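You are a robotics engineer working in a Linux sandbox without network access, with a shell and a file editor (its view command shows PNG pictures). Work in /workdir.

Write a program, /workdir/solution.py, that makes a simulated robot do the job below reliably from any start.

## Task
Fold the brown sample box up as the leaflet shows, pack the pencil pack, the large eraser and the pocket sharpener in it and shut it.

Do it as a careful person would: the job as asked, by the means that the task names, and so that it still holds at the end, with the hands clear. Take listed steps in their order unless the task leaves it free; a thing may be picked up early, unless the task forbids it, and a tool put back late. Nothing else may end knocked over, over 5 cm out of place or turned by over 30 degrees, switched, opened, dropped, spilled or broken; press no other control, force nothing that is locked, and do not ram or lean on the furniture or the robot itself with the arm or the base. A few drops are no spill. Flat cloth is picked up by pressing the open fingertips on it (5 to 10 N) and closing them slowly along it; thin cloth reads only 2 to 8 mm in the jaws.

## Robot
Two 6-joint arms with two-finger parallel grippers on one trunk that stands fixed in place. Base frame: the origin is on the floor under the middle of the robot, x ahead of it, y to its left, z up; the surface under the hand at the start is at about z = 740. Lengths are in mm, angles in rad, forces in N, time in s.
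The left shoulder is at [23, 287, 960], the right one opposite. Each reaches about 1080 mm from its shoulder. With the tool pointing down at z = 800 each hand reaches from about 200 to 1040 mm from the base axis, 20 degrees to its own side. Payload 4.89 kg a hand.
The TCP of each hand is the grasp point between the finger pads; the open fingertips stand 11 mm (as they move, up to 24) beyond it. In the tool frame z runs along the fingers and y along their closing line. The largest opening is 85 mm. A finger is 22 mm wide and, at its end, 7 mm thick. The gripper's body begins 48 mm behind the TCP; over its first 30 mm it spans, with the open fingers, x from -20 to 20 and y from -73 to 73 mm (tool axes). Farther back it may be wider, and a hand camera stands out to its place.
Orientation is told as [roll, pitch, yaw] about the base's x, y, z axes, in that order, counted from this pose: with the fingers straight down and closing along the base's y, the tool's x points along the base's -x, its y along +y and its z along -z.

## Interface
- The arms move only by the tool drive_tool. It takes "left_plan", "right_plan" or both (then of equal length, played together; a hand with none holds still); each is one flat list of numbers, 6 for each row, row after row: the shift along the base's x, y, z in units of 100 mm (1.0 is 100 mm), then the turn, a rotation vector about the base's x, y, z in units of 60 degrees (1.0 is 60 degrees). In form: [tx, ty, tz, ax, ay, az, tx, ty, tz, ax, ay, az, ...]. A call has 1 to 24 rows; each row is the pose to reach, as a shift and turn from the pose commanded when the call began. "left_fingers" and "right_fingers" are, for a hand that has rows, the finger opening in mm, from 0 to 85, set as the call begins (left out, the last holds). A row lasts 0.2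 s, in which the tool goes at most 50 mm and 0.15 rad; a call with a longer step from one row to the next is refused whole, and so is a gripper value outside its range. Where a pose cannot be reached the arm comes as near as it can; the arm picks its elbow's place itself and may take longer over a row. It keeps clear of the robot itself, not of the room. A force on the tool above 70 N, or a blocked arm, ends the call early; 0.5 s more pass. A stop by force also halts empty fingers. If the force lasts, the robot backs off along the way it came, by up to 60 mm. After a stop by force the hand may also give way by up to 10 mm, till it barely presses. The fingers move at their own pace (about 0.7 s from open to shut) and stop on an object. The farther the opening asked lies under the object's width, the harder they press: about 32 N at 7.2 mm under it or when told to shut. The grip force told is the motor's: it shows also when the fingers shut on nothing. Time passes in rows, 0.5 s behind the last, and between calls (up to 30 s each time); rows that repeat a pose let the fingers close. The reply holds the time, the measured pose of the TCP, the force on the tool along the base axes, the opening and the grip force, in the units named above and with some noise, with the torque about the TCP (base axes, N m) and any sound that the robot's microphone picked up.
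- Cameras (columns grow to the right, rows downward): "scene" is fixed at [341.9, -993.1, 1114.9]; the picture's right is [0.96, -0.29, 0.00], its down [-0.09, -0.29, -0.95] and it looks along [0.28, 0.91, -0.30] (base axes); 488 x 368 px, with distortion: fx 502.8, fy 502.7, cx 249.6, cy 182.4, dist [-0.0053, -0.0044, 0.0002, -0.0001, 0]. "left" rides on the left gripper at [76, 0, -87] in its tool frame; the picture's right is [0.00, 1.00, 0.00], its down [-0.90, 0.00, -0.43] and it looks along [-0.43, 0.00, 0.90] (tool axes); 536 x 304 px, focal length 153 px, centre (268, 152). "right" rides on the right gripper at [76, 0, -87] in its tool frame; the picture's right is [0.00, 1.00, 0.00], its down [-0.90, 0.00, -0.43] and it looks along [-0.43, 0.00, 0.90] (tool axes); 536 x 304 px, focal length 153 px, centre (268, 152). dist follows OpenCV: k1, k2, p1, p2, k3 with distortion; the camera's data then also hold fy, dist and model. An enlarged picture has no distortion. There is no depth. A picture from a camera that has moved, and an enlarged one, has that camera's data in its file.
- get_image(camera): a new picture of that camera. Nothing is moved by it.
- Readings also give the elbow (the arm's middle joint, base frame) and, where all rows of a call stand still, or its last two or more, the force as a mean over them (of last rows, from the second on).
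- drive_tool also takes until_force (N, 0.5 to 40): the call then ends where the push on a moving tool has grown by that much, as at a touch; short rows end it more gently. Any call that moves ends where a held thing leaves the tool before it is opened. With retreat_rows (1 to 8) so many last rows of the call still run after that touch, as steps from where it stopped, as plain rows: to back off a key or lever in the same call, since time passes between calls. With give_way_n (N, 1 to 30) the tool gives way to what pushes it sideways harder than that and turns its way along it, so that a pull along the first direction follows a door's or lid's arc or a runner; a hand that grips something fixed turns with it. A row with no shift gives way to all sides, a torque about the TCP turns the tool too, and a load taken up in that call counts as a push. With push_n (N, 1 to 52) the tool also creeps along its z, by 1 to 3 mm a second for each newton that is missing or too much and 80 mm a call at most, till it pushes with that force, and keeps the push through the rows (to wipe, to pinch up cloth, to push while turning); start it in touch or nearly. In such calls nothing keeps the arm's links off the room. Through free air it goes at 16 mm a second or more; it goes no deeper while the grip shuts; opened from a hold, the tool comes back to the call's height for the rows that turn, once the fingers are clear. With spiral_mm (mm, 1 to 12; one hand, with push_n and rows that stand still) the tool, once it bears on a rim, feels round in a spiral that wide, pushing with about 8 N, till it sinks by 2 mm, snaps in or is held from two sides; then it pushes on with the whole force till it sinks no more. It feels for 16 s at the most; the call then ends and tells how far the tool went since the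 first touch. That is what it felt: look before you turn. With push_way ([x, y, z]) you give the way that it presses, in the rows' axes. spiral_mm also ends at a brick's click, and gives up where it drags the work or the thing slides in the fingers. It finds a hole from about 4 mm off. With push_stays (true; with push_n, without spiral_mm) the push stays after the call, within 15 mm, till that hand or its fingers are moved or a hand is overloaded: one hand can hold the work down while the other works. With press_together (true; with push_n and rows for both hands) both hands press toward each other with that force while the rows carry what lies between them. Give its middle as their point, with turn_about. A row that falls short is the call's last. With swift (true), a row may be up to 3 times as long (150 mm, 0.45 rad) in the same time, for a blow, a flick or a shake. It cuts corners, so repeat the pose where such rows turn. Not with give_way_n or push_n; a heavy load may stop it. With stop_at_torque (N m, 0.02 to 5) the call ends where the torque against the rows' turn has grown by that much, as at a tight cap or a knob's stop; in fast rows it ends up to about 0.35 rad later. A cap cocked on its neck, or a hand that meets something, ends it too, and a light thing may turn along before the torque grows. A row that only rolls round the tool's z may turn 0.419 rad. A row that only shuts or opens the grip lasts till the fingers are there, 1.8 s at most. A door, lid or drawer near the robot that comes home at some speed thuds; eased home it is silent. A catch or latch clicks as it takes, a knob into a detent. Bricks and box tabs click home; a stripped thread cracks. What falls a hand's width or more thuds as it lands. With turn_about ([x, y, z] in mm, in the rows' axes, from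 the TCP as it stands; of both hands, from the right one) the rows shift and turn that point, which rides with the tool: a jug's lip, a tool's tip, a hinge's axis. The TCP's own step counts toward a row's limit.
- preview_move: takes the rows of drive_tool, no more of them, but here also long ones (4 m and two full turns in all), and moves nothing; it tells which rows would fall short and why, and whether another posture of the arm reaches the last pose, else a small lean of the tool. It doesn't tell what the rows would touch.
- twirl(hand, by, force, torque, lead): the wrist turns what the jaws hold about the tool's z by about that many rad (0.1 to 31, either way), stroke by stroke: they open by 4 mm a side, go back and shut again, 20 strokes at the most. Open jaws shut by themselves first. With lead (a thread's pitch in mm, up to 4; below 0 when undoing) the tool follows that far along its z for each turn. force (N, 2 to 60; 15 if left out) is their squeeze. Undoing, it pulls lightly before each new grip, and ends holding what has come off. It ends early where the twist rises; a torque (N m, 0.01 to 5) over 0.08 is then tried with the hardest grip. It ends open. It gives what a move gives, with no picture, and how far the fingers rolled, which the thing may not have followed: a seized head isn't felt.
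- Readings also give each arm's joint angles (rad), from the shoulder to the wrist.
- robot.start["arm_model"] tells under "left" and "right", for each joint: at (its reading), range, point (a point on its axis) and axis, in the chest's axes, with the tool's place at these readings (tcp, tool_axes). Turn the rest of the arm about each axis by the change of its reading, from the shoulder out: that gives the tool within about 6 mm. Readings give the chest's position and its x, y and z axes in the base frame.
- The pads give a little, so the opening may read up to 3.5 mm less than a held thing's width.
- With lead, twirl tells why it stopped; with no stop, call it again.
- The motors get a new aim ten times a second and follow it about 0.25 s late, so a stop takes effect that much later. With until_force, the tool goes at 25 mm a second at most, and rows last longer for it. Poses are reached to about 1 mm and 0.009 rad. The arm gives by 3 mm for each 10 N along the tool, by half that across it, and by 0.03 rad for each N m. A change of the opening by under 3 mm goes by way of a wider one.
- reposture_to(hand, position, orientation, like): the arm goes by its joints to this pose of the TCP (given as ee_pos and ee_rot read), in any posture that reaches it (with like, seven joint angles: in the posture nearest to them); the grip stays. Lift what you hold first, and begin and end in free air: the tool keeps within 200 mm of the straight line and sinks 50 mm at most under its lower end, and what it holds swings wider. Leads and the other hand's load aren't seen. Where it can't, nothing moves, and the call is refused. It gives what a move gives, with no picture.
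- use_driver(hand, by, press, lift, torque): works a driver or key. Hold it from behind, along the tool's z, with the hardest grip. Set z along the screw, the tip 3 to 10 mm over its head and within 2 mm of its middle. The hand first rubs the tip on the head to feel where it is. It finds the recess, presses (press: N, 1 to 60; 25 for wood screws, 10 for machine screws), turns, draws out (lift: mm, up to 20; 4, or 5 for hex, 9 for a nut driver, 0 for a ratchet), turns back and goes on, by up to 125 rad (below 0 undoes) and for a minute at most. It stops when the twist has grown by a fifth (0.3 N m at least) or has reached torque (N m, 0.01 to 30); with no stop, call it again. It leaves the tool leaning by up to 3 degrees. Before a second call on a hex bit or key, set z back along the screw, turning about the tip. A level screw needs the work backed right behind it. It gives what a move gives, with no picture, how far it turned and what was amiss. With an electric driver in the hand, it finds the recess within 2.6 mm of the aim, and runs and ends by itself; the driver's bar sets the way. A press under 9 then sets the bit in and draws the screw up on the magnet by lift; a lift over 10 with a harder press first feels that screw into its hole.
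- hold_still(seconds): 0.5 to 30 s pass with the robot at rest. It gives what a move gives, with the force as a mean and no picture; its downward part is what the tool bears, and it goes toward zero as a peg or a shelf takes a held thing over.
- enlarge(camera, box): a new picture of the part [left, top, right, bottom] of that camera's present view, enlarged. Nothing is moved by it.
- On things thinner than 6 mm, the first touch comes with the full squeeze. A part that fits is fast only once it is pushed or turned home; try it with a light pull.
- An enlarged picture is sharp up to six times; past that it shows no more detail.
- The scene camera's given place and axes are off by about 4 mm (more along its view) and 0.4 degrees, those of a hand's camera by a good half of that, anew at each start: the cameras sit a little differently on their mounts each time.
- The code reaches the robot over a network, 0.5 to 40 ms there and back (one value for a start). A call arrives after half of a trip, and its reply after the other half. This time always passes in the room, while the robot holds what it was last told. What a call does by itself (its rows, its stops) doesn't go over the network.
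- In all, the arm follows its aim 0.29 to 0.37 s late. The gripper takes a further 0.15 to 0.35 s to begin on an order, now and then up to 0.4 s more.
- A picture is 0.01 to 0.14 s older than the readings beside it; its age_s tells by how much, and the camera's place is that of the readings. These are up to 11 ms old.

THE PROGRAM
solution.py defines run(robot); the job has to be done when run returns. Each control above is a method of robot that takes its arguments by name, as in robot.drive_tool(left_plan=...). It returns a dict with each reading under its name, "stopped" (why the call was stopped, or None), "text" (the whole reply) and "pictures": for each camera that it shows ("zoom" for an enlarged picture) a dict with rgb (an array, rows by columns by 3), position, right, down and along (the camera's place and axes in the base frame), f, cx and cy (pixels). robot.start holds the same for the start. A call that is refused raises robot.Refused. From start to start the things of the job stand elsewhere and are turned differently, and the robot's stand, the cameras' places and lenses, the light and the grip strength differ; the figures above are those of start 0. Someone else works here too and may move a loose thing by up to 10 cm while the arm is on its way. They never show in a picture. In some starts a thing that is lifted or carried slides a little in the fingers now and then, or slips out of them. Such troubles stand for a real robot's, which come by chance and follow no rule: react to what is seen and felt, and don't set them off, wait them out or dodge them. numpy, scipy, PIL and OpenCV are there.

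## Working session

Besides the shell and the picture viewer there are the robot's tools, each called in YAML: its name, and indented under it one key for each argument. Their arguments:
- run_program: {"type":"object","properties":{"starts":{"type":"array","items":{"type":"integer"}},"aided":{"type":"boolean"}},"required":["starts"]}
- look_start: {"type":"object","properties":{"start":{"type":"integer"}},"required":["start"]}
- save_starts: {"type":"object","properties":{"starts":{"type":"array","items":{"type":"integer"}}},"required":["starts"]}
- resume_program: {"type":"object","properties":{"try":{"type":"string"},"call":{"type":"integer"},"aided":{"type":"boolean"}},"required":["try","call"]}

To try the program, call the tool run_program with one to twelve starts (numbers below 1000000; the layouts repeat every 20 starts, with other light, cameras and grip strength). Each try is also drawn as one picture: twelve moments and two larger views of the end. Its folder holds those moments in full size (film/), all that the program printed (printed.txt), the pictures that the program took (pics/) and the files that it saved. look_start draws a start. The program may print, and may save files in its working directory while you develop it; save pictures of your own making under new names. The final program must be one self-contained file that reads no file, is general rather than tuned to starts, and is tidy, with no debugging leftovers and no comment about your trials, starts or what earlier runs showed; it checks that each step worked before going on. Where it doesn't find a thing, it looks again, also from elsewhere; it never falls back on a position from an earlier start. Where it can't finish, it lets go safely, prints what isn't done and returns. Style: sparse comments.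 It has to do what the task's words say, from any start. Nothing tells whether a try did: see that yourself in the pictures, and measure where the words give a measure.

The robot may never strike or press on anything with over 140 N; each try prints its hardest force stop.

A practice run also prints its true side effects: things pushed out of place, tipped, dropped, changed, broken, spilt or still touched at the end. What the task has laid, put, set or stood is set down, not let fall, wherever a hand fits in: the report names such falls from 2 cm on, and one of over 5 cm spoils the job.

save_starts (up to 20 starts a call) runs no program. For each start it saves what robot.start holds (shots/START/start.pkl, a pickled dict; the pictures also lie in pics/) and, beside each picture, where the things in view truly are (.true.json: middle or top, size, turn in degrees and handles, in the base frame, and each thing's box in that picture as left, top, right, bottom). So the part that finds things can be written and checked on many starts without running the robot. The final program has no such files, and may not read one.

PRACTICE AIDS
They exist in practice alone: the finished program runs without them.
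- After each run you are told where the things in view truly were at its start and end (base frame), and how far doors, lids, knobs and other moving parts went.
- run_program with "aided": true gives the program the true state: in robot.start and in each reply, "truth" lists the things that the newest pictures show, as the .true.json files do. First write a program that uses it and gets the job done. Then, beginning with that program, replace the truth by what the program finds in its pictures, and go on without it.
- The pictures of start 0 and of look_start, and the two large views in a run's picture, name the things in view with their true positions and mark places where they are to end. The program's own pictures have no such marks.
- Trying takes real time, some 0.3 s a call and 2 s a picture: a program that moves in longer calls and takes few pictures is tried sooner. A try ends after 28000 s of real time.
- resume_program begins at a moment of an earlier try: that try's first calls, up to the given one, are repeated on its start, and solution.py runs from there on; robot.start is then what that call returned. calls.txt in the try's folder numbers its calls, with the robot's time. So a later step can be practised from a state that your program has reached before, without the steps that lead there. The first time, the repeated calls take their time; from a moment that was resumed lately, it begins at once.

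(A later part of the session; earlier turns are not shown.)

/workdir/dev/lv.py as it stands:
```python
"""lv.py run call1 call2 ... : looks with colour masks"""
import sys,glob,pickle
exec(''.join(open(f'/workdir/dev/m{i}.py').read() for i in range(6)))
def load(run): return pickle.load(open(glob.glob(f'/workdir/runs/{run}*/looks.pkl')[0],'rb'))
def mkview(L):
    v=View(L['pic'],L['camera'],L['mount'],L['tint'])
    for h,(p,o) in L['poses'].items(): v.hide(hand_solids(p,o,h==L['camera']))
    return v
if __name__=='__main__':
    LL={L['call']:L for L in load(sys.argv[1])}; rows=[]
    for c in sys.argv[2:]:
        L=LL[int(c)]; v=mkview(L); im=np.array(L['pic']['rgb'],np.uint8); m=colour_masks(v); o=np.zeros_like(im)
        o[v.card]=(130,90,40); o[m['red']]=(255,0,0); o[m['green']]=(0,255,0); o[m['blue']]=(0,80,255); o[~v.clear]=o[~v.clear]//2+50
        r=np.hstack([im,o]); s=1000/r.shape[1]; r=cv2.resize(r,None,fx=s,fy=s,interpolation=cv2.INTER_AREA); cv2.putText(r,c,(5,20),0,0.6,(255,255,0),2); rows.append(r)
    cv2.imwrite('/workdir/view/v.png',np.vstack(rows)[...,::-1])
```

```bash
cd /workdir; cat dev/m4.py
```

```text
# ---------------------------------------------------------------- the job

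CAMERA_OUT = {LEFT: rot_z(-90), RIGHT: rot_z(90)}
LOOKOUTS = {LEFT: [(0, 240, 270), (-60, 330, 300), (0, 170, 340)],
            RIGHT: [(0, -130, 270), (-60, -220, 300), (0, -70, 340)]}
PARKING = {LEFT: (-40, 380, 270), RIGHT: (-40, -330, 270)}
HALF_FINGER, HALF_TIP = 11.0, 6.3
OWN_SIDE = {LEFT: 1, RIGHT: -1}
CRAMPED, EASY_REACH = 370.0, 860.0
ROLL_X = -25.0


def leaning(hand, degrees):
    """Tilt of a tool that leans to its arm's side of the box, and its tip's lowest corner."""
    return rot_x(-OWN_SIDE[hand] * degrees), (0, OWN_SIDE[hand] * HALF_TIP * min(degrees / 5, 1))


def roll_point(front, rim, inner, along):
    """(y, z) of a point on the outside of the inner wall, for these three folds."""
    point, angle = vec(-WALL_Y, CARD / 2), 0
    for fold, length in ((front, WALL), (rim, RIM), (inner, along)):
        angle += fold
        cos, sin = cos_sin(angle)
        point = point + length * vec(-cos, sin)
    return point + CARD / 2 * vec(-sin, -cos)


def lid_point(back, lid, along, gap=CARD / 2):
    """(y, z) of a point on the outside of the lid, for these two folds."""
    cos, sin = cos_sin(back + lid)
    return vec(WALL_Y, CARD / 2) + WALL * vec(*cos_sin(back)) + along * vec(cos, sin) + gap * vec(sin, -cos)


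class Job:
    def __init__(self, robot):
        self.robot, self.arms = robot, Arms(robot)
        self.box, self.folds, self.things = None, {}, {}
        self.firm, self.done, self.carried = {'tipped'}, set(), {}
        self.shoulders = {hand: vec(*robot.start['chest position']) + robot.start['arm_model'][hand]['point'][0]
                          for hand in HANDS}
        self.mounts = {hand: np.zeros(6) for hand in HANDS}
        self.tints = {hand: None for hand in HANDS}
        self.first_poses = dict(self.arms.aim)
        self.first_views = {name: self.view_of(picture, name) for name, picture in robot.start['pictures'].items()}

    # ------------------------------------------------------------ looking

    def view_of(self, picture, camera):
        view = View(picture, camera, self.mounts.get(camera, np.zeros(6)), self.tints.get(camera))
        for hand in HANDS:
            view.hide(hand_solids(self.arms.pose(hand), self.arms.opening(hand), hand == camera))
        return view

    def picture(self, camera, points=None):
        """A new view; of a hand's camera, enlarged to the points if there are any."""
        lens = self.first_views[camera]
        size = vec(*lens.shape[::-1])
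        low, high = np.zeros(2), size
        if points is not None:
            (first, first_axes), (place, axes) = self.first_poses[camera], self.arms.pose(camera)
            pixels = np.clip(lens.project(first + (points - place) @ axes @ first_axes.T)[0], 0, size)
            half = size * np.clip(((pixels.max(0) - pixels.min(0) + 24) / size).max(), 0.3, 1) / 2
            middle = np.clip((pixels.max(0) + pixels.min(0)) / 2, half, size - half)
            low, high = middle - half, middle + half
        reply = self.robot.enlarge(camera=camera, box=[int(round(v)) for v in (*low, *high)])
        return self.view_of(reply['pictures']['zoom'], camera)

    def card(self):
        return self.box.to_base(card_corners(self.folds))

    def stretch(self, hand, point):
        return np.linalg.norm((self.box.to_base(point) - self.shoulders[hand])[:2])

    def reaching(self, hand, point, most):
        """The lean toward its arm that a hand needs for a far point."""
        return leaning(hand, np.clip(0.5 * (self.stretch(hand, point) - EASY_REACH), 0, most))

    def park(self, hand):
        self.arms.go(hand, *self.arms.rise(hand, 130), self.box.tip(PARKING[hand]))

    def to_lookout(self, hand, spot=0):
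        point = vec(*LOOKOUTS[hand][spot])
        if hand == LEFT and self.folds.get('tipped'):
            point[1] += 90
        self.arms.go(hand, *self.arms.rise(hand, 130), self.box.tip(point), wait=1)

    def look(self, hand):
        """Finds the box and its unlocked folds anew with this hand's camera and returns the view."""
        loose = [name for name in self.folds if name not in self.firm]
        for spot in range(len(LOOKOUTS[hand])):
            self.to_lookout(hand, spot)
            view = self.picture(hand, self.card())
            box, folds, share = fit_box([view], self.box, self.folds, loose)
            if share < 0.7:
                view = self.picture(hand)
                for start in filter(None, (box, search_box([view], self.folds))):
                    box, folds, share = max((box, folds, share), fit_box([view], start, self.folds, loose),
                                            key=lambda fit: fit[2])
            if share >= 0.65 - 0.1 * spot:
                self.box, self.folds = box, folds
                return view
        raise Stuck('the box cannot be made out')

    def shows(self, view, name, least, choices=range(0, 111, 10)):
        """Whether the silhouette allows that this fold has at least that angle; else notes its angle."""
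        angles = fold_seen(view, self.box, self.folds, name, choices)
        if max(angles) < least:
            self.folds[name] = float(np.median(angles))
        return max(angles) >= least

    def find_box(self):
        """Finds the flat blank, and from two ways of holding each camera also how it sits on its hand."""
        views = list(self.first_views.values())
        for spots in ([(520, 150), (520, -150)], [(450, 380), (450, -380)], [(680, 200), (680, -200)], None):
            self.box = search_box(views, {})
            if self.box and self.calibrate():
                return
            if spots:
                self.arms.together({hand: [Frame(*spot, 0).tip((0, 0, 330))] for hand, spot in zip(HANDS, spots)}, wait=1)
                views = [self.picture(camera) for camera in self.first_views]
        raise Stuck('the flat box is not found')

    def calibrate(self):
        poses = [{hand: [self.box.tip(LOOKOUTS[hand][0])] for hand in HANDS},
                 {hand: [self.box.tip((0, y, 270), CAMERA_OUT[hand])] for hand, y in zip(HANDS, (190, -70))}]
        for hand in HANDS:
            self.arms.lift(hand, 250)
        views = []
        for ways in poses:
            self.arms.together(ways, fingers=85, wait=1)
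            views += [self.picture(hand) for hand in HANDS]
        box, _, share = fit_box(views, self.box, {}, calibrate=HANDS)
        if share < 0.85:
            return False
        self.box = box
        for view in views[:2]:
            self.mounts[view.camera], self.tints[view.camera] = view.mount, view.tint
        for name in THINGS:
            found = (self.find(view, name, box.origin, 800) for view in views + list(self.first_views.values()))
            self.things[name] = next(filter(None, found), None)
        self.arms.together(poses[0], fingers=0)
        return True

    # ------------------------------------------------------------ holding and creasing

    def pin(self, hand, point, lean, newtons, slack=12.0):
        """Holds the card down at a point, and has the other hand look where the box now is."""
        arms, point, (tilt, corner) = self.arms, vec(*point), leaning(hand, lean)
        for _ in range(4):
            arms.arrive(hand, self.box.tip(point + 110 * UP, tilt, corner), self.box.tip(point + 55 * UP, tilt, corner))
            arms.go(hand, self.box.tip(point - 8 * UP, tilt, corner), step=5, until_force=6)
            down = self.box.tip_of(arms.pose(hand), corner)[2] < point[2] + 9
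            if down:
                arms.hold(hand, newtons)
                self.folds['tipped'] = point[1] > WALL_Y
            else:
                arms.lift(hand, 150)
            self.look(other(hand))
            miss = self.box.tip_of(arms.pose(hand), corner) - point
            if down and abs(miss[1]) < slack and abs(miss[0]) < 12:
                return
            self.unpin(hand)
        raise Stuck('the box cannot be held down')

    def unpin(self, hand):
        if hand in self.arms.holding and self.folds.pop('tipped', False):
            self.arms.shift(hand, 40 * UP, step=4)
        self.arms.lift(hand, 130)

    def flank_at(self, hand, crease, out, width):
        """The function that places the flank of the shut fingers out from and over a crease."""
        out, (tilt, corner) = vec(*out, 0), (CAMERA_OUT[hand], (0, 0))
        if out[0]:
            tilt, corner = self.reaching(hand, vec(*crease, 0) + out * (width + 15), 30)
        return lambda distance, height: self.box.tip(vec(*crease, height) + out * (distance + HALF_FINGER), tilt, corner)

    def raise_edge(self, hand, flank, width, newtons=15, dwell=0):
        """Lifts a flat panel to 55 degrees by pushing on its edge with the fingers' flank."""
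        arms = self.arms

        def height():
            return (arms.pose(hand)[0] - flank(0, 0)[0])[2]

        def back_down():
            return -UP * np.clip(height() - lowest - 0.2, 0, 1.5) * (arms.force(hand)[2] < 4)

        for attempt in range(3):
            inward = flank(0, 0)[0] - flank(1, 0)[0]
            arms.arrive(hand, flank(width - 10, 90), flank(width - 10, 30))
            arms.go(hand, flank(width - 10, 7), flank(width + 4, 7), step=8)
            arms.go(hand, flank(width + 4, 3))
            arms.go(hand, flank(width + 4, -0.8), step=1.3, wait=1)
            for _ in range(3):
                if height() > 0.35 and arms.force(hand)[2] < 4:
                    arms.shift(hand, -UP * min(height() + 0.3, 2), step=1.3, wait=1)
            lowest = min(height(), 0)
            arms.shift(hand, 5 * inward, step=2, wait=1)
            if arms.press(hand, inward, newtons + 2 * attempt, stiffness=4.5, most=2.5, aside=back_down):
                slid = (arms.pose(hand)[0] - flank(width, 0)[0]) @ inward
                self.box = Frame(*(self.box.origin + inward * np.clip(slid, -6, 6))[:2], self.box.yaw)
                (place, axes), radius = arms.aim[hand], width - 0.13 * newtons
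                arc = [(place + radius * (inward * (1 - cos) + UP * sin), axes)
                       for cos, sin in map(cos_sin, np.linspace(0, 55, 10)[1:])]
                arms.go(hand, *arc, wait=dwell)
                if arms.load(hand) > 2.5:
                    arms.go(hand, flank(width + 2, 0.8 * width), flank(width + 2, 4), step=15)
                    return
            arms.shift(hand, 8 * UP - 3 * inward)
            self.look(hand)
        raise Stuck('a panel keeps slipping off the fingers')

    def fold_panel(self, hand, name, place, angle, radius, seconds, newtons=15):
        """Raises a panel, pushes it past upright and keeps it there, since the crease springs back."""
        arms, (crease, out) = self.arms, PANELS[name][1:3]
        width = max(vec(*out) @ (vec(*corner) - crease) for corner in PANELS[name][3])
        flank = self.flank_at(hand, vec(*crease) + (0, place), out, width)
        if self.folds.get(name, 0) < 25:
            self.raise_edge(hand, flank, width, newtons)
        else:
            arms.arrive(hand, flank(width + 2, 90), flank(width + 2, 10))
        way = [flank(width * cos + CARD / 2 * sin, max(4, width * sin - 14))
               for cos, sin in map(cos_sin, range(10, 56, 9))]
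        way += [flank(12, 0.82 * width - 14), flank(CARD / 2, 0.9 * radius)]
        way += [flank(radius * cos + CARD / 2 * sin, radius * sin + CARD / 2 * (1 - cos))
                for cos, sin in map(cos_sin, np.linspace(105, angle, 4))]
        arms.go(hand, *way, step=15)
        arms.rest(seconds)
        arms.go(hand, flank(0, radius + 5), flank(22, radius + 5), flank(22, 90), step=20)

    def fold_until(self, hand, name, rests_at, least, fold):
        for _ in range(3):
            if name not in self.done:
                fold()
                self.folds[name] = rests_at
                if self.shows(self.look(hand), name, least):
                    self.done.add(name)
        if name not in self.done:
            raise Stuck(f'the fold {name} does not stay')

    # ------------------------------------------------------------ the leaflet's steps

    def side_hand(self):
        return min(HANDS, key=lambda hand: self.stretch(hand, (175, 15 * OWN_SIDE[hand], 0)))

    def fold_sides(self):
        hand = self.side_hand()
        own = OWN_SIDE[hand]
        self.pin(other(hand), (0, -20 * own, CARD), 35, 35)
        for sx, angle in ((1, 156), (-1, 152)):
            def fold():
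                self.arms.go(hand, self.box.tip((115 * sx, 130 * own, 130)))
                self.fold_panel(hand, ('side', sx), 15 * own, angle, 34, 6)
                self.arms.go(hand, self.box.tip((115 * sx, 130 * own, 130)))
                self.folds.update({('ear', sx, sy): -8 for sy in (-1, 1)})
            self.fold_until(hand, ('side', sx), 84, 70, fold)

    def fold_ear(self, hand, sx):
        arms, sy = self.arms, OWN_SIDE[hand]
        tilt, _ = self.reaching(hand, (122 * sx, 116 * sy, 0), 15)

        def behind(angle, height=18, x=116):
            cos, sin = cos_sin(angle)
            gap = CARD / 2 + HALF_FINGER * abs(cos) + 7.5 * sin
            return self.box.tip((sx * (x - 38 * sin + gap * cos), sy * (SIDE_Y + 38 * cos + gap * sin), height), tilt)

        def fold():
            arms.arrive(hand, behind(0, 110, 125), behind(0, 70, 141))
            arms.go(hand, behind(0, 18, 141), *map(behind, np.linspace(0, 160, 12)), step=15)
            arms.rest(4)
            arms.go(hand, *map(behind, np.linspace(160, 75, 5)), behind(75, 90), step=25)
            self.folds['side', sx] = 80
            if ('ear', sx, -sy) in self.firm:
                # Folding the ears drags their side outward; the front wall needs it upright.
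                lean, _ = self.reaching(hand, (146 * sx, 45 * sy, 0), 30)
                above, outside, against = (self.box.tip((x * sx, 45 * sy, z), lean)
                                           for x, z in ((146, 70), (146, 25), (125, 25)))
                arms.go(hand, self.box.tip((140 * sx, 90 * sy, 90), lean), above)
                arms.go(hand, outside, against, step=15, wait=5)
                arms.go(hand, outside, above, self.box.tip((115 * sx, 110 * sy, 110)))
                self.folds['side', sx] = 85
        self.fold_until(hand, ('ear', sx, sy), 91, 60, fold)
        self.firm.add(('ear', sx, sy))

    def fold_ears(self):
        for hand in sorted(HANDS, key=lambda hand: hand in self.arms.holding):
            holder = other(hand)
            if holder not in self.arms.holding:
                self.pin(holder, (0, 40 * OWN_SIDE[holder], CARD), 35, 25)
            for sx in (-1, 1):
                self.fold_ear(hand, sx)
            self.unpin(holder)
            self.to_lookout(holder)

    def fold_front(self):
        """Creases the inner wall, stands the front wall up, rolls the inner wall over and locks it."""
        arms = self.arms

        def finger(y, z, lean=0, corner=1):
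            return self.box.tip((ROLL_X, y, z), rot_x(-lean) @ CAMERA_OUT[RIGHT], (-HALF_FINGER * corner, 0))

        # With the wall's top strip held, the inner wall's crease gives first and stays the weakest.
        self.pin(LEFT, (ROLL_X, -133, CARD), 48, 35, slack=2.5)
        arms.go(RIGHT, finger(-210, 150))
        self.raise_edge(RIGHT, self.flank_at(RIGHT, (ROLL_X, INNER_Y), (0, -1), INNER), INNER, dwell=10)
        self.folds['inner'] = 20
        arms.go(RIGHT, finger(-186, 60), finger(-210, 150))
        self.unpin(LEFT)
        self.pin(LEFT, (ROLL_X, 58, CARD), 40, 32)

        arms.arrive(RIGHT, finger(-175, 130), finger(-172, 45))
        arms.go(RIGHT, finger(-184, 25), finger(-184, 4), step=8)
        way = []
        for folds in ((0, 3, 25), (0, 8, 36), (10, 11, 42), (24, 12, 44), (34, 12, 44)):
            y, z = roll_point(*folds, INNER)
            way.append(finger(y + 1, max(3, z - 14)))
        arms.go(RIGHT, *way, step=8)
        if arms.load(RIGHT) < 1.5:
            raise Stuck('the front wall does not rise')
        for *folds, along, lean, corner, deeper in (
                (50, 12, 42, 36, 0, 1, 0), (68, 12, 42, 40, 0, 1, 0), (84, 11, 42, 42, 0, 1, 0),
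                (86, 11, 60, 39, 10, 1, 1), (84, 11, 80, 36, 22, 1, 1.5), (83, 12, 98, 36, 32, 1, 2),
                (85, 22, 105, 36, 38, 1, 2), (87, 38, 102, 24, 35, -1, 3), (88, 50, 102, 32, 28, -1, 2),
                (89, 58, 103, 40, 20, -1, 1)):
            y, z = roll_point(*folds, along)
            if not arms.go(RIGHT, finger(y, z - deeper, lean, corner), step=8) or arms.load(RIGHT) > 35:
                raise Stuck('the inner wall jams')
        for inward in range(3, 22, 3):
            arms.go(RIGHT, finger(y - inward, z - 1 + inward / 15, 20, -1), wait=1)
        arms.go(RIGHT, finger(-75, 14, 12, -1), finger(-76, 9, 6, -1), step=3, wait=1)
        arms.press(RIGHT, self.box.axes @ vec(0, -1, 0), 10, stiffness=3, most=2.5)
        arms.shift(RIGHT, -5 * UP, step=2, wait=1)
        arms.hold(RIGHT, 22, most=4)
        self.lock_tabs()
        self.folds.update({'front': 90, 'rim': 85, 'inner': 95, ('side', -1): 89, ('side', 1): 89})
        self.firm.update(self.folds)
        if not self.shows(self.look(RIGHT), 'front', 80):
            raise Stuck('the front wall does not stay locked')

    def lock_tabs(self):
        """While the right hand keeps the inner wall in, the left presses the wall's top till it clicks."""
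        arms = self.arms

        def presser(y, z):
            return self.box.tip((ROLL_X + 110, y, z), rot_x(-30) @ CAMERA_OUT[LEFT])

        self.unpin(LEFT)
        y = self.box.tip_of(arms.pose(RIGHT))[1] - 13
        way = [self.box.tip((40, 90, 130), rot_x(-35) @ rot_z(-45)), presser(20, 115), presser(y, 90), presser(y, 68)]
        arms.arrive(LEFT, *way)
        clicks = arms.clicks
        arms.go(LEFT, presser(y, 56), step=5)
        for newtons in (42, 55):
            arms.press(LEFT, -UP, newtons, most=3, tries=14, until=lambda: arms.clicks > clicks)
            if arms.clicks > clicks:
                break
            arms.shift(RIGHT, self.box.axes @ vec(0, -2, 0), wait=2)
        else:
            raise Stuck('the tabs do not click into their slots')
        arms.press(LEFT, -UP, 35, most=4)
        del arms.holding[RIGHT]
        arms.shift(RIGHT, self.box.axes @ vec(0, 6, 12), step=6)
        arms.go(LEFT, *way[:0:-1])
        arms.shift(RIGHT, self.box.axes @ vec(0, 4, 80), step=15)
        self.to_lookout(LEFT)

    def fold_back(self):
        """Creases the back wall by holding it down and tipping the tray up over it."""
        arms, reach, height = self.arms, 2 * WALL_Y + CARD / 2, 19

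        def on_wall(angle, off=0.0):
            cos, sin = cos_sin(angle)
            point = (0, WALL_Y - (reach + off) * cos + height * sin, CARD / 2 + (reach + off) * sin + height * cos)
            return self.box.tip(point, CAMERA_OUT[RIGHT], (-HALF_FINGER, 0))

        def swing(angles):
            for start, end in zip(angles, angles[1:]):
                cos, sin = cos_sin((start + end) / 2)
                arms.shift(RIGHT, on_wall(end)[0] - on_wall(start)[0], step=6, push_n=9,
                           push_way=list(self.box.axes @ vec(0, cos, -sin)))
                if np.linalg.norm(arms.pose(RIGHT)[0] - on_wall(end)[0]) > 14:
                    return False
            return True

        self.pin(LEFT, (0, 118, CARD), 45, 30, slack=8)
        for _ in range(3):
            start = self.folds.get('back', 0)
            place, axes = on_wall(start, 10)
            arms.arrive(RIGHT, (place + 90 * UP, axes), (place + 45 * UP, axes))
            arms.go(RIGHT, (place, axes), on_wall(start), step=10)
            arms.press(RIGHT, (on_wall(start)[0] - place) / 10, 9, stiffness=4.5, most=2.5)
            tipped = swing([start] + [angle for angle in (4, 10, 18, 28, 38, 48, 58, 68, 78, 88) if angle > start])
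            if tipped:
                arms.rest(6)
                swing([88, 76, 64, 52, 40, 28, 17, 7])
            arms.shift(RIGHT, self.box.axes @ vec(0, -25, 8), step=10)
            self.folds['back'] = 14
            self.look(RIGHT)
            if tipped:
                self.unpin(LEFT)
                self.look(LEFT)
                return
        raise Stuck('the back wall does not fold')

    def fold_wing(self, hand, sx):
        def fold():
            beside = self.box.tip((110 * sx, 210 + 80 * OWN_SIDE[hand], 150))
            self.arms.go(hand, beside)
            self.fold_panel(hand, ('wing', sx), 210, 158, 28, 6)
            self.arms.go(hand, beside)
        self.fold_until(hand, ('wing', sx), 91, 80, fold)

    def fold_lid(self):
        if self.stretch(LEFT, (-163, 210, 0)) < CRAMPED and ('wing', -1) not in self.done:
            self.park(RIGHT)
            self.pin(LEFT, (15, 228, CARD), 38, 35, slack=10)
            self.fold_wing(RIGHT, -1)
            self.unpin(LEFT)
        self.park(LEFT)
        self.pin(RIGHT, (0, 187, CARD), 38, 35, slack=10)
        for sx in (1, -1):
            self.fold_wing(LEFT, sx)
        # The flap stays springy: its push against the front wall is what keeps the lid shut.
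        self.fold_until(LEFT, 'flap', 56, 40, lambda: self.fold_panel(LEFT, 'flap', 0, 106, 28, 3, newtons=18))
        self.unpin(RIGHT)
        self.to_lookout(RIGHT)
        self.look(LEFT)
```

```bash
cd /workdir; cat dev/dbg.py; sed -i 's/\[:40\]: print/ if 1: print/; s/for r in \[r for r in R if r\[4\] not in(.ok.,.ok2.,.hid.)\] if 1: print(\*r)/for r in R:\n        if r[4] in ("off","FALSE","miss"): print(*r)/' dev/t7.py; tail -4 dev/t7.py; python3 dev/t7.py 053 054 055 | head -70
```

```text
# ================= development only
import sys, pickle, traceback
LOG=open('log.txt','w'); LOOKS=[]; NCALL=[0]; JOB=[None]; LASTT=[[]]
def log(*a): print(*a,file=LOG,flush=True)
def fm(v,d=1): return ','.join(f'{x:.{d}f}' for x in v)
def _T(rep): return {t['name'].replace('brown sample box ',''):t for t in rep.get('truth',[]) or []}
def _short(n): return ''.join(w[0] for w in n.split()) if n!='lid' else n
_prev={}
def _angs(rep,full=False):
    T=_T(rep); out=[]; J=JOB[0]; b=T.get('brown sample box')
    if b and J and J.box:
        t=np.arcsin(np.clip((b['centre'][2]-741.4)/81.6,0,1)) if b['tilt']>2 else 0
        c=vec(*b['centre'])-rot_z(b['yaw'])@vec(0,81.6*(1-np.cos(t)),0)
        d=J.box.from_base(c); out.append(f"B{d[0]:+.1f},{d[1]:+.1f},{wrap(b['yaw']-J.box.yaw,180):+.1f}"+(f"/{b['tilt']}" if b['tilt'] else ''))
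    for n,t in sorted(T.items()):
        if 'now' in t and (abs(t['now']-_prev.get(n,0))>1.2 or (full and abs(t['now'])>1)):
            out.append(f"{_short(n)}={t['now']:.0f}"); _prev[n]=t['now']
    return ' '.join(out)
def _where():
    f=sys._getframe(2); names=[]
    while f:
        if f.f_code.co_name not in ('go','together','shift','call','__getattr__','<lambda>','run','<module>','take','w','_together','_look','_godrop','fold_until','step_w') and f.f_code.co_filename==_where.__code__.co_filename: names.append(f'{f.f_code.co_name}:{f.f_lineno}')
        f=f.f_back
    return '<'.join(names[:2])
class Spy:
    def __init__(s,r): s._r=r; s.start=r.start; s.Refused=r.Refused
    def __getattr__(s,k):
        def call(**a):
            NCALL[0]+=1; rep=getattr(s._r,k)(**a); LASTT[0]=rep; return rep
        return call
_tg=Arms.together
def _together(s,ways,*a,**k):
    r=_tg(s,ways,*a,**k); J=JOB[0]; F=J.box or Frame(0,0,0); L=s.reading
    hs=[h for h in HANDS if h in ways or s.load(h)>3]
    log(f"#{NCALL[0]} t{L['time']:.0f}",_where(),'STOP' if L['stopped'] else '',*[f"{h[0].upper() if h in ways else h[0]}({fm(F.tip_of(s.pose(h)))})F({fm(s.force(h)@F.axes,0)})"+(f"w{s.opening(h):.1f}" if 3<s.opening(h)<84 else '') for h in hs],_angs(L),
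        *[l[:170] for l in L['text'].split('\n') if not l.startswith(('left_','right_','time','chest','stopped','left joints','right joints','stops so far'))],(str(L['stopped'])[:50] if L['stopped'] and 'until_force' not in k else ''))
    return r
Arms.together=_together
_pic=Job.picture
def _picture(s,camera,points=None):
    v=_pic(s,camera,points); rep=LASTT[0]
    LOOKS.append(dict(call=NCALL[0],where=_where(),camera=camera,pic=dict(rep['pictures']['zoom']),mount=v.mount,tint=v.tint,folds=dict(s.folds),box=s.box and (s.box.x,s.box.y,s.box.yaw),truth=rep.get('truth'),
        poses={h:(s.arms.pose(h),s.arms.opening(h)) for h in HANDS}))
    return v
Job.picture=_picture
_fb=fit_box
def fit_box(views,frame,folds,loose=(),calibrate=()):
    r=_fb(views,frame,folds,loose,calibrate); d=frame.from_base(r[0].origin)
    log(f'   fit #{NCALL[0]} share {r[2]:.2f} moved {d[0]:.1f},{d[1]:.1f},{r[0].yaw-frame.yaw:.1f}',*[f"{''.join(map(str,k)) if isinstance(k,tuple) else k}:{r[1][k]:.0f}" for k in loose]); return r
_lk=Job.look
def _look(s,hand):
    v=_lk(s,hand); log('   look',hand,_angs(LASTT[0],True)); return v
Job.look=_look
_fs=fold_seen
def fold_seen(view,frame,folds,name,angles):
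    r=_fs(view,frame,folds,name,angles); log('   seen',name,r); return r
_fk=find_block
def find_block(view,name,*a,**k):
    b=_fk(view,name,*a,**k); t=[t for n,t in _T(LASTT[0]).items() if n.endswith(name)]
    log('   block',name,view.camera,b and (fm(JOB[0].box.from_base(b.frame.origin)[:2]),round(b.frame.yaw),b.size,round(b.base)),('err '+fm(b.frame.from_base(t[0]['centre']))+f" {wrap(t[0]['yaw']-b.frame.yaw,180):.0f}") if t and b else (t and t[0]['centre'])); return b
def _state(J):
    bl=lambda b: b and (b.frame.x,b.frame.y,b.frame.yaw,b.size,b.base)
    return dict(box=J.box and (J.box.x,J.box.y,J.box.yaw),folds=J.folds,mounts=J.mounts,tints=J.tints,things={k:bl(b) for k,b in J.things.items()},aim=J.arms.aim,
        lens={k:{n:(x if n!='rgb' else x.shape) for n,x in p.items()} for k,p in START[0]['pictures'].items()},first=J.first_poses,firm=J.firm,done=J.done,holding=J.arms.holding,model=START[0]['arm_model'],call=NCALL[0])
LASTS=[0]; RETRY=['']; START=[None]; STEPN=[0]; DEPTH=[0]
def _stepwrap(name):
    f=getattr(Job,name)
    def step_w(s,*a,**k):
        if DEPTH[0]: return f(s,*a,**k)
        if LASTS[0]!=(name,a): STEPN[0]+=1; RETRY[0]=''
        else: RETRY[0]+='r'
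        LASTS[0]=(name,a)
        if STEPN[0]<FROM: return
        if STEPN[0]>UPTO: s.things={}; raise Stuck('dev stop')
        pickle.dump(_state(s),open(f'state{STEPN[0]}{RETRY[0]}.pkl','wb')); log(f'=== step {STEPN[0]} {name} {a[:1]} call {NCALL[0]}')
        DEPTH[0]+=1
        try: return f(s,*a,**k)
        except Exception as e:
            log('FAIL',repr(e)); isinstance(e,Stuck) or log(traceback.format_exc()[-700:]); raise
        finally: DEPTH[0]-=1; pickle.dump(LOOKS,open('looks.pkl','wb'))
    setattr(Job,name,step_w)
for _n in ('find_box','fold_sides','fold_ears','fold_front','fold_back','fold_lid','pack','shut'): _stepwrap(_n)
_init=Job.__init__
def _jinit(s,robot):
    JOB[0]=s; s.box=None
    if STATE:
        S=pickle.loads(STATE); robot.start=dict(robot.start,arm_model=S['model'],pictures={k:dict(p,rgb=np.zeros(p['rgb'],np.uint8)) for k,p in S['lens'].items()})
    START[0]=robot.start; _init(s,robot)
    if STATE:
        s.box=Frame(*S['box']); s.folds=S['folds']; s.mounts=S['mounts']; s.tints=S['tints']; s.arms.aim=S['aim']; s.first_poses=S['first']; s.firm=S['firm']; s.done=S.get('done',set()); s.arms.holding=S.get('holding',{}); NCALL[0]=S['call']
        s.things={k:b and Block(*b) for k,b in S['things'].items()}
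Job.__init__=_jinit
_run=run
def run(robot):
    _run(Spy(robot)); log('END',_angs(LASTT[0],True))
DROPS={}
_go=Arms.go
def _godrop(s,hand,*poses,**k):
    f=sys._getframe(1); J=JOB[0]
    if f.f_code.co_name=='carry' and len(poses)>1 and DROPS.get(f.f_locals['name']) and hand in J.carried:
        y=DROPS[f.f_locals['name']].pop(0); Y=[J.box.from_base(p)[1] for p,_ in poses]
        for i in range(len(Y)-1):
            t=(y-Y[i])/(Y[i+1]-Y[i]+1e-6)
            if 0<=t<=1:
                _go(s,hand,*poses[:i+1],(poses[i][0]+(poses[i+1][0]-poses[i][0])*t,poses[i][1]),**k); _go(s,hand,fingers=J.carried[hand]+16,wait=4); log('   DROPPED')
                s.shift(hand,40*UP); _go(s,hand,fingers=0,wait=4); return False
    return _go(s,hand,*poses,**k)
    from collections import Counter
    print(sorted(Counter((r[3][:3],r[4]) for r in R).items()))
    for r in R:
        if r[4] in ("off","FALSE","miss"): print(*r)
[(('era', 'hid'), 294), (('era', 'miss'), 27), (('era', 'off'), 3), (('era', 'ok'), 96), (('era', 'ok2'), 43), (('pen', 'hid'), 292), (('pen', 'miss'), 8), (('pen', 'off'), 36), (('pen', 'ok'), 156), (('pen', 'ok2'), 14), (('sha', 'hid'), 309), (('sha', 'miss'), 22), (('sha', 'ok'), 170), (('sha', 'ok2'), 5)]
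053_start41 266 look:6 sharpener miss 1.05
053_start41 306 look:6 sharpener miss 0.99
053_start41 319 search sharpener miss 0.78
053_start43 2 calibr pencil pack miss 0.84
053_start43 3 calibr eraser miss 0.89
053_start46 3 calibr eraser miss 1.04
053_start46 6 calibr pencil pack miss 0.93
053_start48 157 look:6 sharpener miss 0.91
053_start48 304 search pencil pack miss 0.92
053_start48 307 search eraser miss 1.08
053_start48 309 search eraser miss 0.9
053_start48 309 search sharpener miss 1.18
053_start48 316 look:6 eraser miss 1.06
053_start48 323 search eraser miss 0.92
053_start48 329 search pencil pack miss 0.99
053_start48 332 search eraser miss 1.08
053_start48 334 search eraser miss 0.9
053_start48 334 search sharpener miss 1.18
053_start48 341 look:6 eraser miss 1.05
053_start48 348 search eraser miss 0.88
053_start48 354 search pencil pack miss 0.98
053_start48 357 search eraser miss 1.08
053_start48 359 search eraser miss 0.9
053_start48 359 search sharpener miss 1.18
054_start10 3 calibr sharpener miss 0.85
054_start10 5 calibr eraser miss 0.99
054_start10 5 calibr sharpener miss 1.02
054_start10 68 look:6 eraser miss 0.86
054_start10 77 look:6 eraser miss 0.88
054_start10 86 look:6 eraser miss 0.82
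054_start11 3 calibr pencil pack miss 1.03
054_start11 15 look:6 eraser miss 0.83
054_start11 30 look:6 eraser miss 0.82
054_start11 184 look:6 eraser miss 1.03
054_start11 222 look:6 eraser miss 1.06
054_start11 222 look:6 sharpener miss 0.81
054_start12 2 calibr pencil pack miss 1.08
054_start12 280 look:6 sharpener miss 1.05
054_start12 318 spot:1 eraser miss 1.02
054_start13 2 calibr pencil pack miss 0.87
054_start13 5 calibr sharpener miss 0.96
054_start13 162 look:6 eraser miss 1.03
054_start14 164 look:6 eraser miss 1.04
054_start14 282 look:6 sharpener miss 0.9
054_start14 317 look:6 sharpener miss 1.03
054_start16 5 calibr sharpener miss 1.01
054_start16 281 look:6 sharpener miss 0.98
054_start17 277 look:6 sharpener miss 0.9
054_start18 203 look:6 sharpener miss 0.98
054_start18 284 look:6 sharpener miss 1.04
055_start17 276 look:6 sharpener miss 0.91
055_start17 277 search sharpener miss 0.88
055_start17 303 look:6 sharpener miss 0.77
055_start17 322 search eraser miss 0.8
055_start17 330 spot:1 eraser off 1.1 1 False 1.03
055_start17 333 spot:1 eraser miss 1.03
055_start17 336 spot:1 eraser off 0.5 0 False 1.03
055_start17 339 spot:1 eraser miss 1.03
055_start17 342 spot:1 eraser off 0.5 0 False 1.02
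055_start17 345 spot:1 eraser miss 1.02
055_start17 370 spot:1 pencil pack off 10.7 0 True 0.99
055_start17 373 spot:1 pencil pack off 10.2 0 True 0.92
055_start17 377 spot:1 pencil pack off 12.9 0 True 0.95
055_start17 380 spot:1 pencil pack off 11.9 0 True 0.91
055_start17 384 spot:1 pencil pack off 13.5 0 True 0.95
055_start17 387 spot:1 pencil pack off 11.0 0 True 0.93
055_start17 391 spot:1 pencil pack off 12.2 0 True 0.96
055_start17 394 spot:1 pencil pack off 9.3 0 True 0.92
055_start17 398 spot:1 pencil pack off 14.2 0 True 0.96
```

```bash
cd /workdir; dev/B; cat dev/S dev/P
```

```text
#!/bin/bash
# summary of a run: S 046
for d in /workdir/runs/$1*; do echo "## $(basename $d) $(grep -c . $d/log.txt) lines; $(grep -E '^FAIL' $d/log.txt | cut -c1-100)"; grep -E '^END' $d/log.txt | cut -c1-150
python3 - $d/log.txt <<'P'
import sys,re
step='';M={};N={}
for l in open(sys.argv[1]):
    if l.startswith('==='): step=l.split()[2]
    if l.startswith('#'):
        N[step]=N.get(step,0)+1
        for m in re.finditer(r'F\(([-\d]+),([-\d]+),([-\d]+)\)',l): M[step]=max(M.get(step,0),sum(int(x)**2 for x in m.groups())**.5)
print('  calls/maxF',' '.join(f'{k}:{N[k]}/{M.get(k,0):.0f}' for k in N))
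P
done
#!/bin/bash
# packing log, short
grep -E "===|block|DROP|FAIL|STOP|heard|pick:.*w|look " /workdir/runs/$1*/log.txt | grep -v arrive | sed -E 's/ B[-+][^ ]*//; s/<[a-z_]+:[0-9]+//' | cut -c1-${2:-125}
```

run_program:
  starts: [19,61,68,67]
  aided: true

```text
start 19: the program ran to its end; ended at 675 s after 365 calls; force stops 0; side effects: none; picture: runs/056_start19/film.png
truly, at the start (base frame, mm): brown sample box middle [713.0, -54.0, 741.0], turned 5.0 degrees; pencil pack middle [704.0, -328.0, 748.0], turned 7.0 degrees; brown sample box inside top [713.0, -53.0, 743.0], turned 5.0 degrees; large eraser middle [802.0, 428.0, 748.0], turned 7.0 degrees; pocket sharpener middle [576.0, 322.0, 749.0], turned -148.0 degrees; brown sample box lid flap middle [686.0, 247.0, 741.0], turned to 0.0 degrees (shut 90.0, open 0.0); brown sample box lid middle [695.0, 151.0, 741.0], turned to 0.0 degrees (shut 90.0, open 0.0); brown sample box left lid wing middle [567.0, 143.0, 741.0], turned to 0.0 degrees (shut 90.0, open 0.0); brown sample box left front ear middle [586.0, -174.0, 741.0], turned to -0.0 degrees (shut 90.0, open 0.0); brown sample box right lid wing middle [822.0, 166.0, 741.0], turned to 0.0 degrees (shut 90.0, open 0.0); brown sample box left side middle [576.0, -67.0, 741.0], turned to 0.0 degrees (shut 90.0, open 0.0); brown sample box back wall middle [704.0, 51.0, 741.0], turned to -0.0 degrees (shut 90.0, open 0.0); brown sample box front wall middle [723.0, -160.0, 741.0], turned to -0.0 degrees (shut 90.0, open 0.0); brown sample box left back ear middle [566.0, 38.0, 741.0], turned to 0.0 degrees (shut 90.0, open 0.0); brown sample box wall top middle [725.0, -187.0, 741.0], turned to -0.0 degrees (shut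 90.0, open 0.0); brown sample box inner wall middle [728.0, -214.0, 741.0], turned to -0.0 degrees (shut 90.0, open 0.0)
truly, at the end (base frame, mm): brown sample box middle [719.0, -56.0, 741.0], turned 5.0 degrees; pencil pack middle [715.0, -14.0, 751.0], turned 5.0 degrees; brown sample box inside top [718.0, -55.0, 743.0], turned 5.0 degrees; large eraser middle [669.0, -83.0, 751.0], turned -85.0 degrees; pocket sharpener middle [735.0, -76.0, 752.0], turned 94.0 degrees; brown sample box wall top middle [726.0, -135.0, 790.0], turned to 84.4 degrees (shut 90.0, open 0.0); brown sample box lid flap middle [725.0, -127.0, 770.0], turned to 87.4 degrees (shut 90.0, open 0.0); brown sample box front wall middle [726.0, -138.0, 766.0], turned to 89.5 degrees (shut 90.0, open 0.0); brown sample box inner wall middle [725.0, -131.0, 767.0], turned to 95.6 degrees (shut 90.0, open 0.0); brown sample box lid middle [718.0, -50.0, 790.0], turned to 91.5 degrees (shut 90.0, open 0.0); brown sample box left front ear middle [641.0, -142.0, 766.0], turned to 89.6 degrees (shut 90.0, open 0.0); brown sample box right front ear middle [810.0, -127.0, 766.0], turned to 89.6 degrees (shut 90.0, open 0.0); brown sample box back wall middle [711.0, 26.0, 766.0], turned to 88.4 degrees (shut 90.0, open 0.0); brown sample box left lid wing middle [609.0, -63.0, 771.0], turned to 89.6 degrees (shut 90.0, open 0.0); brown sample box right lid wing middle [828.0, -43.0, 771.0], turned to 88.8 degrees (shut 90.0, open 0.0); brown sample box left side middle [605.0, -67.0, 766.0], turned to 89.1 degrees (shut 90.0, open 0.0)
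truly, parts that move: brown sample box lid flap turns from 90 (shut) to 0 (open) degrees: 0 at the start, 0 to 102.3 on the way, 87.4 at the end; brown sample box lid turns from 90 (shut) to 0 (open) degrees: 0 at the start, -0.6 to 91.5 on the way, 91.5 at the end; brown sample box left lid wing turns from 90 (shut) to 0 (open) degrees: 0 at the start, 0 to 152.7 on the way, 89.6 at the end; brown sample box left front ear turns from 90 (shut) to 0 (open) degrees: -0 at the start, -23.2 to 157.9 on the way, 89.6 at the end; brown sample box right lid wing turns from 90 (shut) to 0 (open) degrees: 0 at the start, 0 to 151.5 on the way, 88.8 at the end; brown sample box left side turns from 90 (shut) to 0 (open) degrees: 0 at the start, 0 to 144.5 on the way, 89.1 at the end; brown sample box back wall turns from 90 (shut) to 0 (open) degrees: -0 at the start, -0.3 to 90.5 on the way, 88.4 at the end; brown sample box front wall turns from 90 (shut) to 0 (open) degrees: -0 at the start, -0.3 to 90.7 on the way, 89.5 at the end

start 61: the program ran to its end; ended at 671 s after 364 calls; force stops 0; side effects: none; picture: runs/056_start61/film.png
truly, at the start (base frame, mm): brown sample box middle [626.0, -71.0, 741.0], turned 24.0 degrees; pencil pack middle [685.0, -406.0, 748.0], turned -9.0 degrees; brown sample box inside top [625.0, -69.0, 743.0], turned 24.0 degrees; large eraser middle [756.0, 338.0, 748.0], turned 166.0 degrees; pocket sharpener middle [607.0, 297.0, 749.0], turned -49.0 degrees; brown sample box left front ear middle [543.0, -225.0, 741.0], turned to -0.0 degrees (shut 90.0, open 0.0); brown sample box right lid wing middle [658.0, 172.0, 741.0], turned to 0.0 degrees (shut 90.0, open 0.0); brown sample box left side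 middle [500.0, -127.0, 741.0], turned to 0.0 degrees (shut 90.0, open 0.0); brown sample box front wall middle [669.0, -168.0, 741.0], turned to -0.0 degrees (shut 90.0, open 0.0); brown sample box wall top middle [680.0, -193.0, 741.0], turned to -0.0 degrees (shut 90.0, open 0.0); brown sample box lid flap middle [504.0, 205.0, 741.0], turned to 0.0 degrees (shut 90.0, open 0.0); brown sample box lid middle [543.0, 118.0, 741.0], turned to -0.0 degrees (shut 90.0, open 0.0); brown sample box inner wall middle [691.0, -217.0, 741.0], turned to -0.0 degrees (shut 90.0, open 0.0); brown sample box right back ear middle [710.0, 81.0, 741.0], turned to 0.0 degrees (shut 90.0, open 0.0); brown sample box back wall middle [583.0, 26.0, 741.0], turned to -0.0 degrees (shut 90.0, open 0.0); brown sample box left back ear middle [457.0, -31.0, 741.0], turned to 0.0 degrees (shut 90.0, open 0.0)
truly, at the end (base frame, mm): brown sample box middle [631.0, -76.0, 741.0], turned 23.0 degrees; pencil pack middle [616.0, -36.0, 751.0], turned 23.0 degrees; brown sample box inside top [631.0, -75.0, 743.0], turned 23.0 degrees; large eraser middle [592.0, -116.0, 751.0], turned 113.0 degrees; pocket sharpener middle [653.0, -90.0, 752.0], turned -67.0 degrees; brown sample box wall top middle [662.0, -148.0, 790.0], turned to 87.1 degrees (shut 90.0, open 0.0); brown sample box lid flap middle [659.0, -142.0, 769.0], turned to 86.9 degrees (shut 90.0, open 0.0); brown sample box front wall middle [664.0, -152.0, 766.0], turned to 89.5 degrees (shut 90.0, open 0.0); brown sample box inner wall middle [661.0, -145.0, 766.0], turned to 93.3 degrees (shut 90.0, open 0.0); brown sample box lid middle [629.0, -71.0, 789.0], turned to 91.7 degrees (shut 90.0, open 0.0); brown sample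 box right front ear middle [740.0, -115.0, 766.0], turned to 89.6 degrees (shut 90.0, open 0.0); brown sample box left front ear middle [584.0, -182.0, 766.0], turned to 89.6 degrees (shut 90.0, open 0.0); brown sample box right lid wing middle [730.0, -30.0, 771.0], turned to 91.0 degrees (shut 90.0, open 0.0); brown sample box left lid wing middle [530.0, -116.0, 771.0], turned to 92.1 degrees (shut 90.0, open 0.0); brown sample box back wall middle [599.0, -1.0, 766.0], turned to 88.4 degrees (shut 90.0, open 0.0); brown sample box right side middle [736.0, -31.0, 766.0], turned to 89.2 degrees (shut 90.0, open 0.0)
truly, parts that move: brown sample box left front ear turns from 90 (shut) to 0 (open) degrees: -0 at the start, -23.7 to 156.2 on the way, 89.6 at the end; brown sample box right lid wing turns from 90 (shut) to 0 (open) degrees: 0 at the start, 0 to 155.2 on the way, 91 at the end; brown sample box left side turns from 90 (shut) to 0 (open) degrees: 0 at the start, 0 to 144.7 on the way, 89.2 at the end; brown sample box front wall turns from 90 (shut) to 0 (open) degrees: -0 at the start, -0.3 to 90.8 on the way, 89.5 at the end; brown sample box wall top turns from 90 (shut) to 0 (open) degrees: -0 at the start, -0 to 87.2 on the way, 87.1 at the end; brown sample box lid flap turns from 90 (shut) to 0 (open) degrees: 0 at the start, 0 to 100.8 on the way, 86.9 at the end; brown sample box lid turns from 90 (shut) to 0 (open) degrees: -0 at the start, -0.6 to 91.7 on the way, 91.7 at the end; brown sample box inner wall turns from 90 (shut) to 0 (open) degrees: -0 at the start, -0 to 125.7 on the way, 93.3 at the end

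start 68: the program ran to its end; ended at 643 s after 356 calls; force stops 0; side effects: none; picture: runs/056_start68/film.png
truly, at the start (base frame, mm): brown sample box middle [493.0, -74.0, 741.0], turned -4.0 degrees; pencil pack middle [582.0, -442.0, 748.0], turned -177.0 degrees; brown sample box inside top [494.0, -72.0, 743.0], turned -4.0 degrees; large eraser middle [358.0, 270.0, 748.0], turned -50.0 degrees; pocket sharpener middle [532.0, 366.0, 749.0], turned 10.0 degrees; brown sample box right lid wing middle [636.0, 126.0, 741.0], turned to 0.0 degrees (shut 90.0, open 0.0); brown sample box lid flap middle [515.0, 228.0, 741.0], turned to 0.0 degrees (shut 90.0, open 0.0); brown sample box right front ear middle [623.0, -191.0, 741.0], turned to -0.0 degrees (shut 90.0, open 0.0); brown sample box lid middle [508.0, 132.0, 741.0], turned to 0.0 degrees (shut 90.0, open 0.0); leaflet middle [818.0, 7.0, 873.0], turned -79.0 degrees; brown sample box right back ear middle [639.0, 21.0, 741.0], turned to 0.0 degrees (shut 90.0, open 0.0); brown sample box inner wall middle [482.0, -233.0, 741.0], turned to -0.0 degrees (shut 90.0, open 0.0); brown sample box wall top middle [484.0, -207.0, 741.0], turned to -0.0 degrees (shut 90.0, open 0.0); brown sample box right side middle [631.0, -84.0, 741.0], turned to 0.0 degrees (shut 90.0, open 0.0); brown sample box back wall middle [501.0, 32.0, 741.0], turned to -0.0 degrees (shut 90.0, open 0.0); brown sample box front wall middle [486.0, -179.0, 741.0], turned to -0.0 degrees (shut 90.0, open 0.0)
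truly, at the end (base frame, mm): brown sample box middle [495.0, -76.0, 741.0], turned -4.0 degrees; pencil pack middle [496.0, -34.0, 751.0], turned 175.0 degrees; brown sample box inside top [495.0, -75.0, 743.0], turned -4.0 degrees; pocket sharpener middle [508.0, -97.0, 752.0], turned -95.0 degrees; brown sample box wall top middle [489.0, -155.0, 790.0], turned to 89.1 degrees (shut 90.0, open 0.0); brown sample box lid flap middle [490.0, -147.0, 769.0], turned to 86.4 degrees (shut 90.0, open 0.0); brown sample box front wall middle [489.0, -158.0, 766.0], turned to 89.4 degrees (shut 90.0, open 0.0); brown sample box inner wall middle [490.0, -151.0, 766.0], turned to 91.3 degrees (shut 90.0, open 0.0); brown sample box lid middle [496.0, -70.0, 789.0], turned to 92.1 degrees (shut 90.0, open 0.0); brown sample box right front ear middle [574.0, -161.0, 766.0], turned to 89.6 degrees (shut 90.0, open 0.0); brown sample box back wall middle [501.0, 6.0, 766.0], turned to 88.0 degrees (shut 90.0, open 0.0); brown sample box right lid wing middle [605.0, -81.0, 771.0], turned to 89.7 degrees (shut 90.0, open 0.0); brown sample box left side middle [381.0, -68.0, 766.0], turned to 89.2 degrees (shut 90.0, open 0.0); brown sample box right side middle [609.0, -85.0, 766.0], turned to 89.2 degrees (shut 90.0, open 0.0); brown sample box right back ear middle [588.0, -5.0, 766.0], turned to 89.4 degrees (shut 90.0, open 0.0); leaflet middle [818.0, 7.0, 873.0], turned -79.0 degrees
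truly, parts that move: brown sample box right lid wing turns from 90 (shut) to 0 (open) degrees: 0 at the start, 0 to 152.9 on the way, 89.7 at the end; brown sample box lid flap turns from 90 (shut) to 0 (open) degrees: 0 at the start, 0 to 102.4 on the way, 86.4 at the end; brown sample box right front ear turns from 90 (shut) to 0 (open) degrees: -0 at the start, -23.6 to 156 on the way, 89.6 at the end; brown sample box lid turns from 90 (shut) to 0 (open) degrees: 0 at the start, -0.7 to 92.1 on the way, 92.1 at the end; brown sample box right back ear turns from 90 (shut) to 0 (open) degrees: 0 at the start, -23.6 to 158.3 on the way, 89.4 at the end; brown sample box inner wall turns from 90 (shut) to 0 (open) degrees: -0 at the start, -0 to 124.5 on the way, 91.3 at the end; brown sample box wall top turns from 90 (shut) to 0 (open) degrees: -0 at the start, -0 to 90.4 on the way, 89.1 at the end; brown sample box right side turns from 90 (shut) to 0 (open) degrees: 0 at the start, 0 to 144.7 on the way, 89.2 at the end

start 67: the program ran to its end; ended at 661 s after 363 calls; force stops 0; side effects: none; picture: runs/056_start67/film.png
truly, at the start (base frame, mm): brown sample box middle [725.0, -123.0, 741.0], turned 5.0 degrees; pencil pack middle [653.0, -441.0, 748.0], turned 50.0 degrees; brown sample box inside top [725.0, -121.0, 743.0], turned 5.0 degrees; large eraser middle [688.0, 312.0, 748.0], turned -36.0 degrees; pocket sharpener middle [793.0, 320.0, 749.0], turned -4.0 degrees; brown sample box left front ear middle [597.0, -242.0, 741.0], turned to -0.0 degrees (shut 90.0, open 0.0); brown sample box front wall middle [735.0, -228.0, 741.0], turned to -0.0 degrees (shut 90.0, open 0.0); brown sample box wall top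 middle [737.0, -255.0, 741.0], turned to -0.0 degrees (shut 90.0, open 0.0); brown sample box inner wall middle [740.0, -282.0, 741.0], turned to -0.0 degrees (shut 90.0, open 0.0); brown sample box left side middle [588.0, -135.0, 741.0], turned to 0.0 degrees (shut 90.0, open 0.0); brown sample box left lid wing middle [579.0, 75.0, 741.0], turned to 0.0 degrees (shut 90.0, open 0.0); brown sample box lid flap middle [699.0, 179.0, 741.0], turned to 0.0 degrees (shut 90.0, open 0.0); brown sample box left back ear middle [579.0, -30.0, 741.0], turned to 0.0 degrees (shut 90.0, open 0.0); brown sample box right front ear middle [872.0, -217.0, 741.0], turned to -0.0 degrees (shut 90.0, open 0.0); brown sample box back wall middle [716.0, -17.0, 741.0], turned to -0.0 degrees (shut 90.0, open 0.0); brown sample box lid middle [707.0, 83.0, 741.0], turned to 0.0 degrees (shut 90.0, open 0.0)
truly, at the end (base frame, mm): brown sample box middle [728.0, -126.0, 741.0], turned 5.0 degrees; pencil pack middle [723.0, -83.0, 751.0], turned 4.0 degrees; brown sample box inside top [727.0, -124.0, 743.0], turned 5.0 degrees; large eraser middle [678.0, -149.0, 751.0], turned -86.0 degrees; pocket sharpener middle [743.0, -146.0, 752.0], turned -86.0 degrees; brown sample box wall top middle [734.0, -204.0, 790.0], turned to 85.7 degrees (shut 90.0, open 0.0); brown sample box lid flap middle [733.0, -197.0, 770.0], turned to 87.4 degrees (shut 90.0, open 0.0); brown sample box front wall middle [734.0, -207.0, 766.0], turned to 89.5 degrees (shut 90.0, open 0.0); brown sample box inner wall middle [733.0, -201.0, 766.0], turned to 94.5 degrees (shut 90.0, open 0.0); brown sample box lid middle [727.0, -120.0, 789.0], turned to 91.4 degrees (shut 90.0, open 0.0); brown sample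 box left front ear middle [649.0, -211.0, 766.0], turned to 89.6 degrees (shut 90.0, open 0.0); brown sample box right front ear middle [819.0, -197.0, 766.0], turned to 89.6 degrees (shut 90.0, open 0.0); brown sample box back wall middle [721.0, -44.0, 766.0], turned to 88.7 degrees (shut 90.0, open 0.0); brown sample box left lid wing middle [619.0, -131.0, 771.0], turned to 91.2 degrees (shut 90.0, open 0.0); brown sample box right lid wing middle [837.0, -114.0, 771.0], turned to 87.9 degrees (shut 90.0, open 0.0); brown sample box left side middle [614.0, -135.0, 766.0], turned to 89.2 degrees (shut 90.0, open 0.0)
truly, parts that move: brown sample box left front ear turns from 90 (shut) to 0 (open) degrees: -0 at the start, -22.4 to 157.5 on the way, 89.6 at the end; brown sample box front wall turns from 90 (shut) to 0 (open) degrees: -0 at the start, -0.3 to 90.8 on the way, 89.5 at the end; brown sample box wall top turns from 90 (shut) to 0 (open) degrees: -0 at the start, -0 to 86 on the way, 85.7 at the end; brown sample box inner wall turns from 90 (shut) to 0 (open) degrees: -0 at the start, -0 to 124.2 on the way, 94.5 at the end; brown sample box left side turns from 90 (shut) to 0 (open) degrees: 0 at the start, 0 to 144.2 on the way, 89.2 at the end; brown sample box left lid wing turns from 90 (shut) to 0 (open) degrees: 0 at the start, 0 to 155.3 on the way, 91.2 at the end; brown sample box lid flap turns from 90 (shut) to 0 (open) degrees: 0 at the start, 0 to 100.8 on the way, 87.4 at the end; brown sample box left back ear turns from 90 (shut) to 0 (open) degrees: 0 at the start, -22.3 to 158.8 on the way, 89.5 at the end
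```

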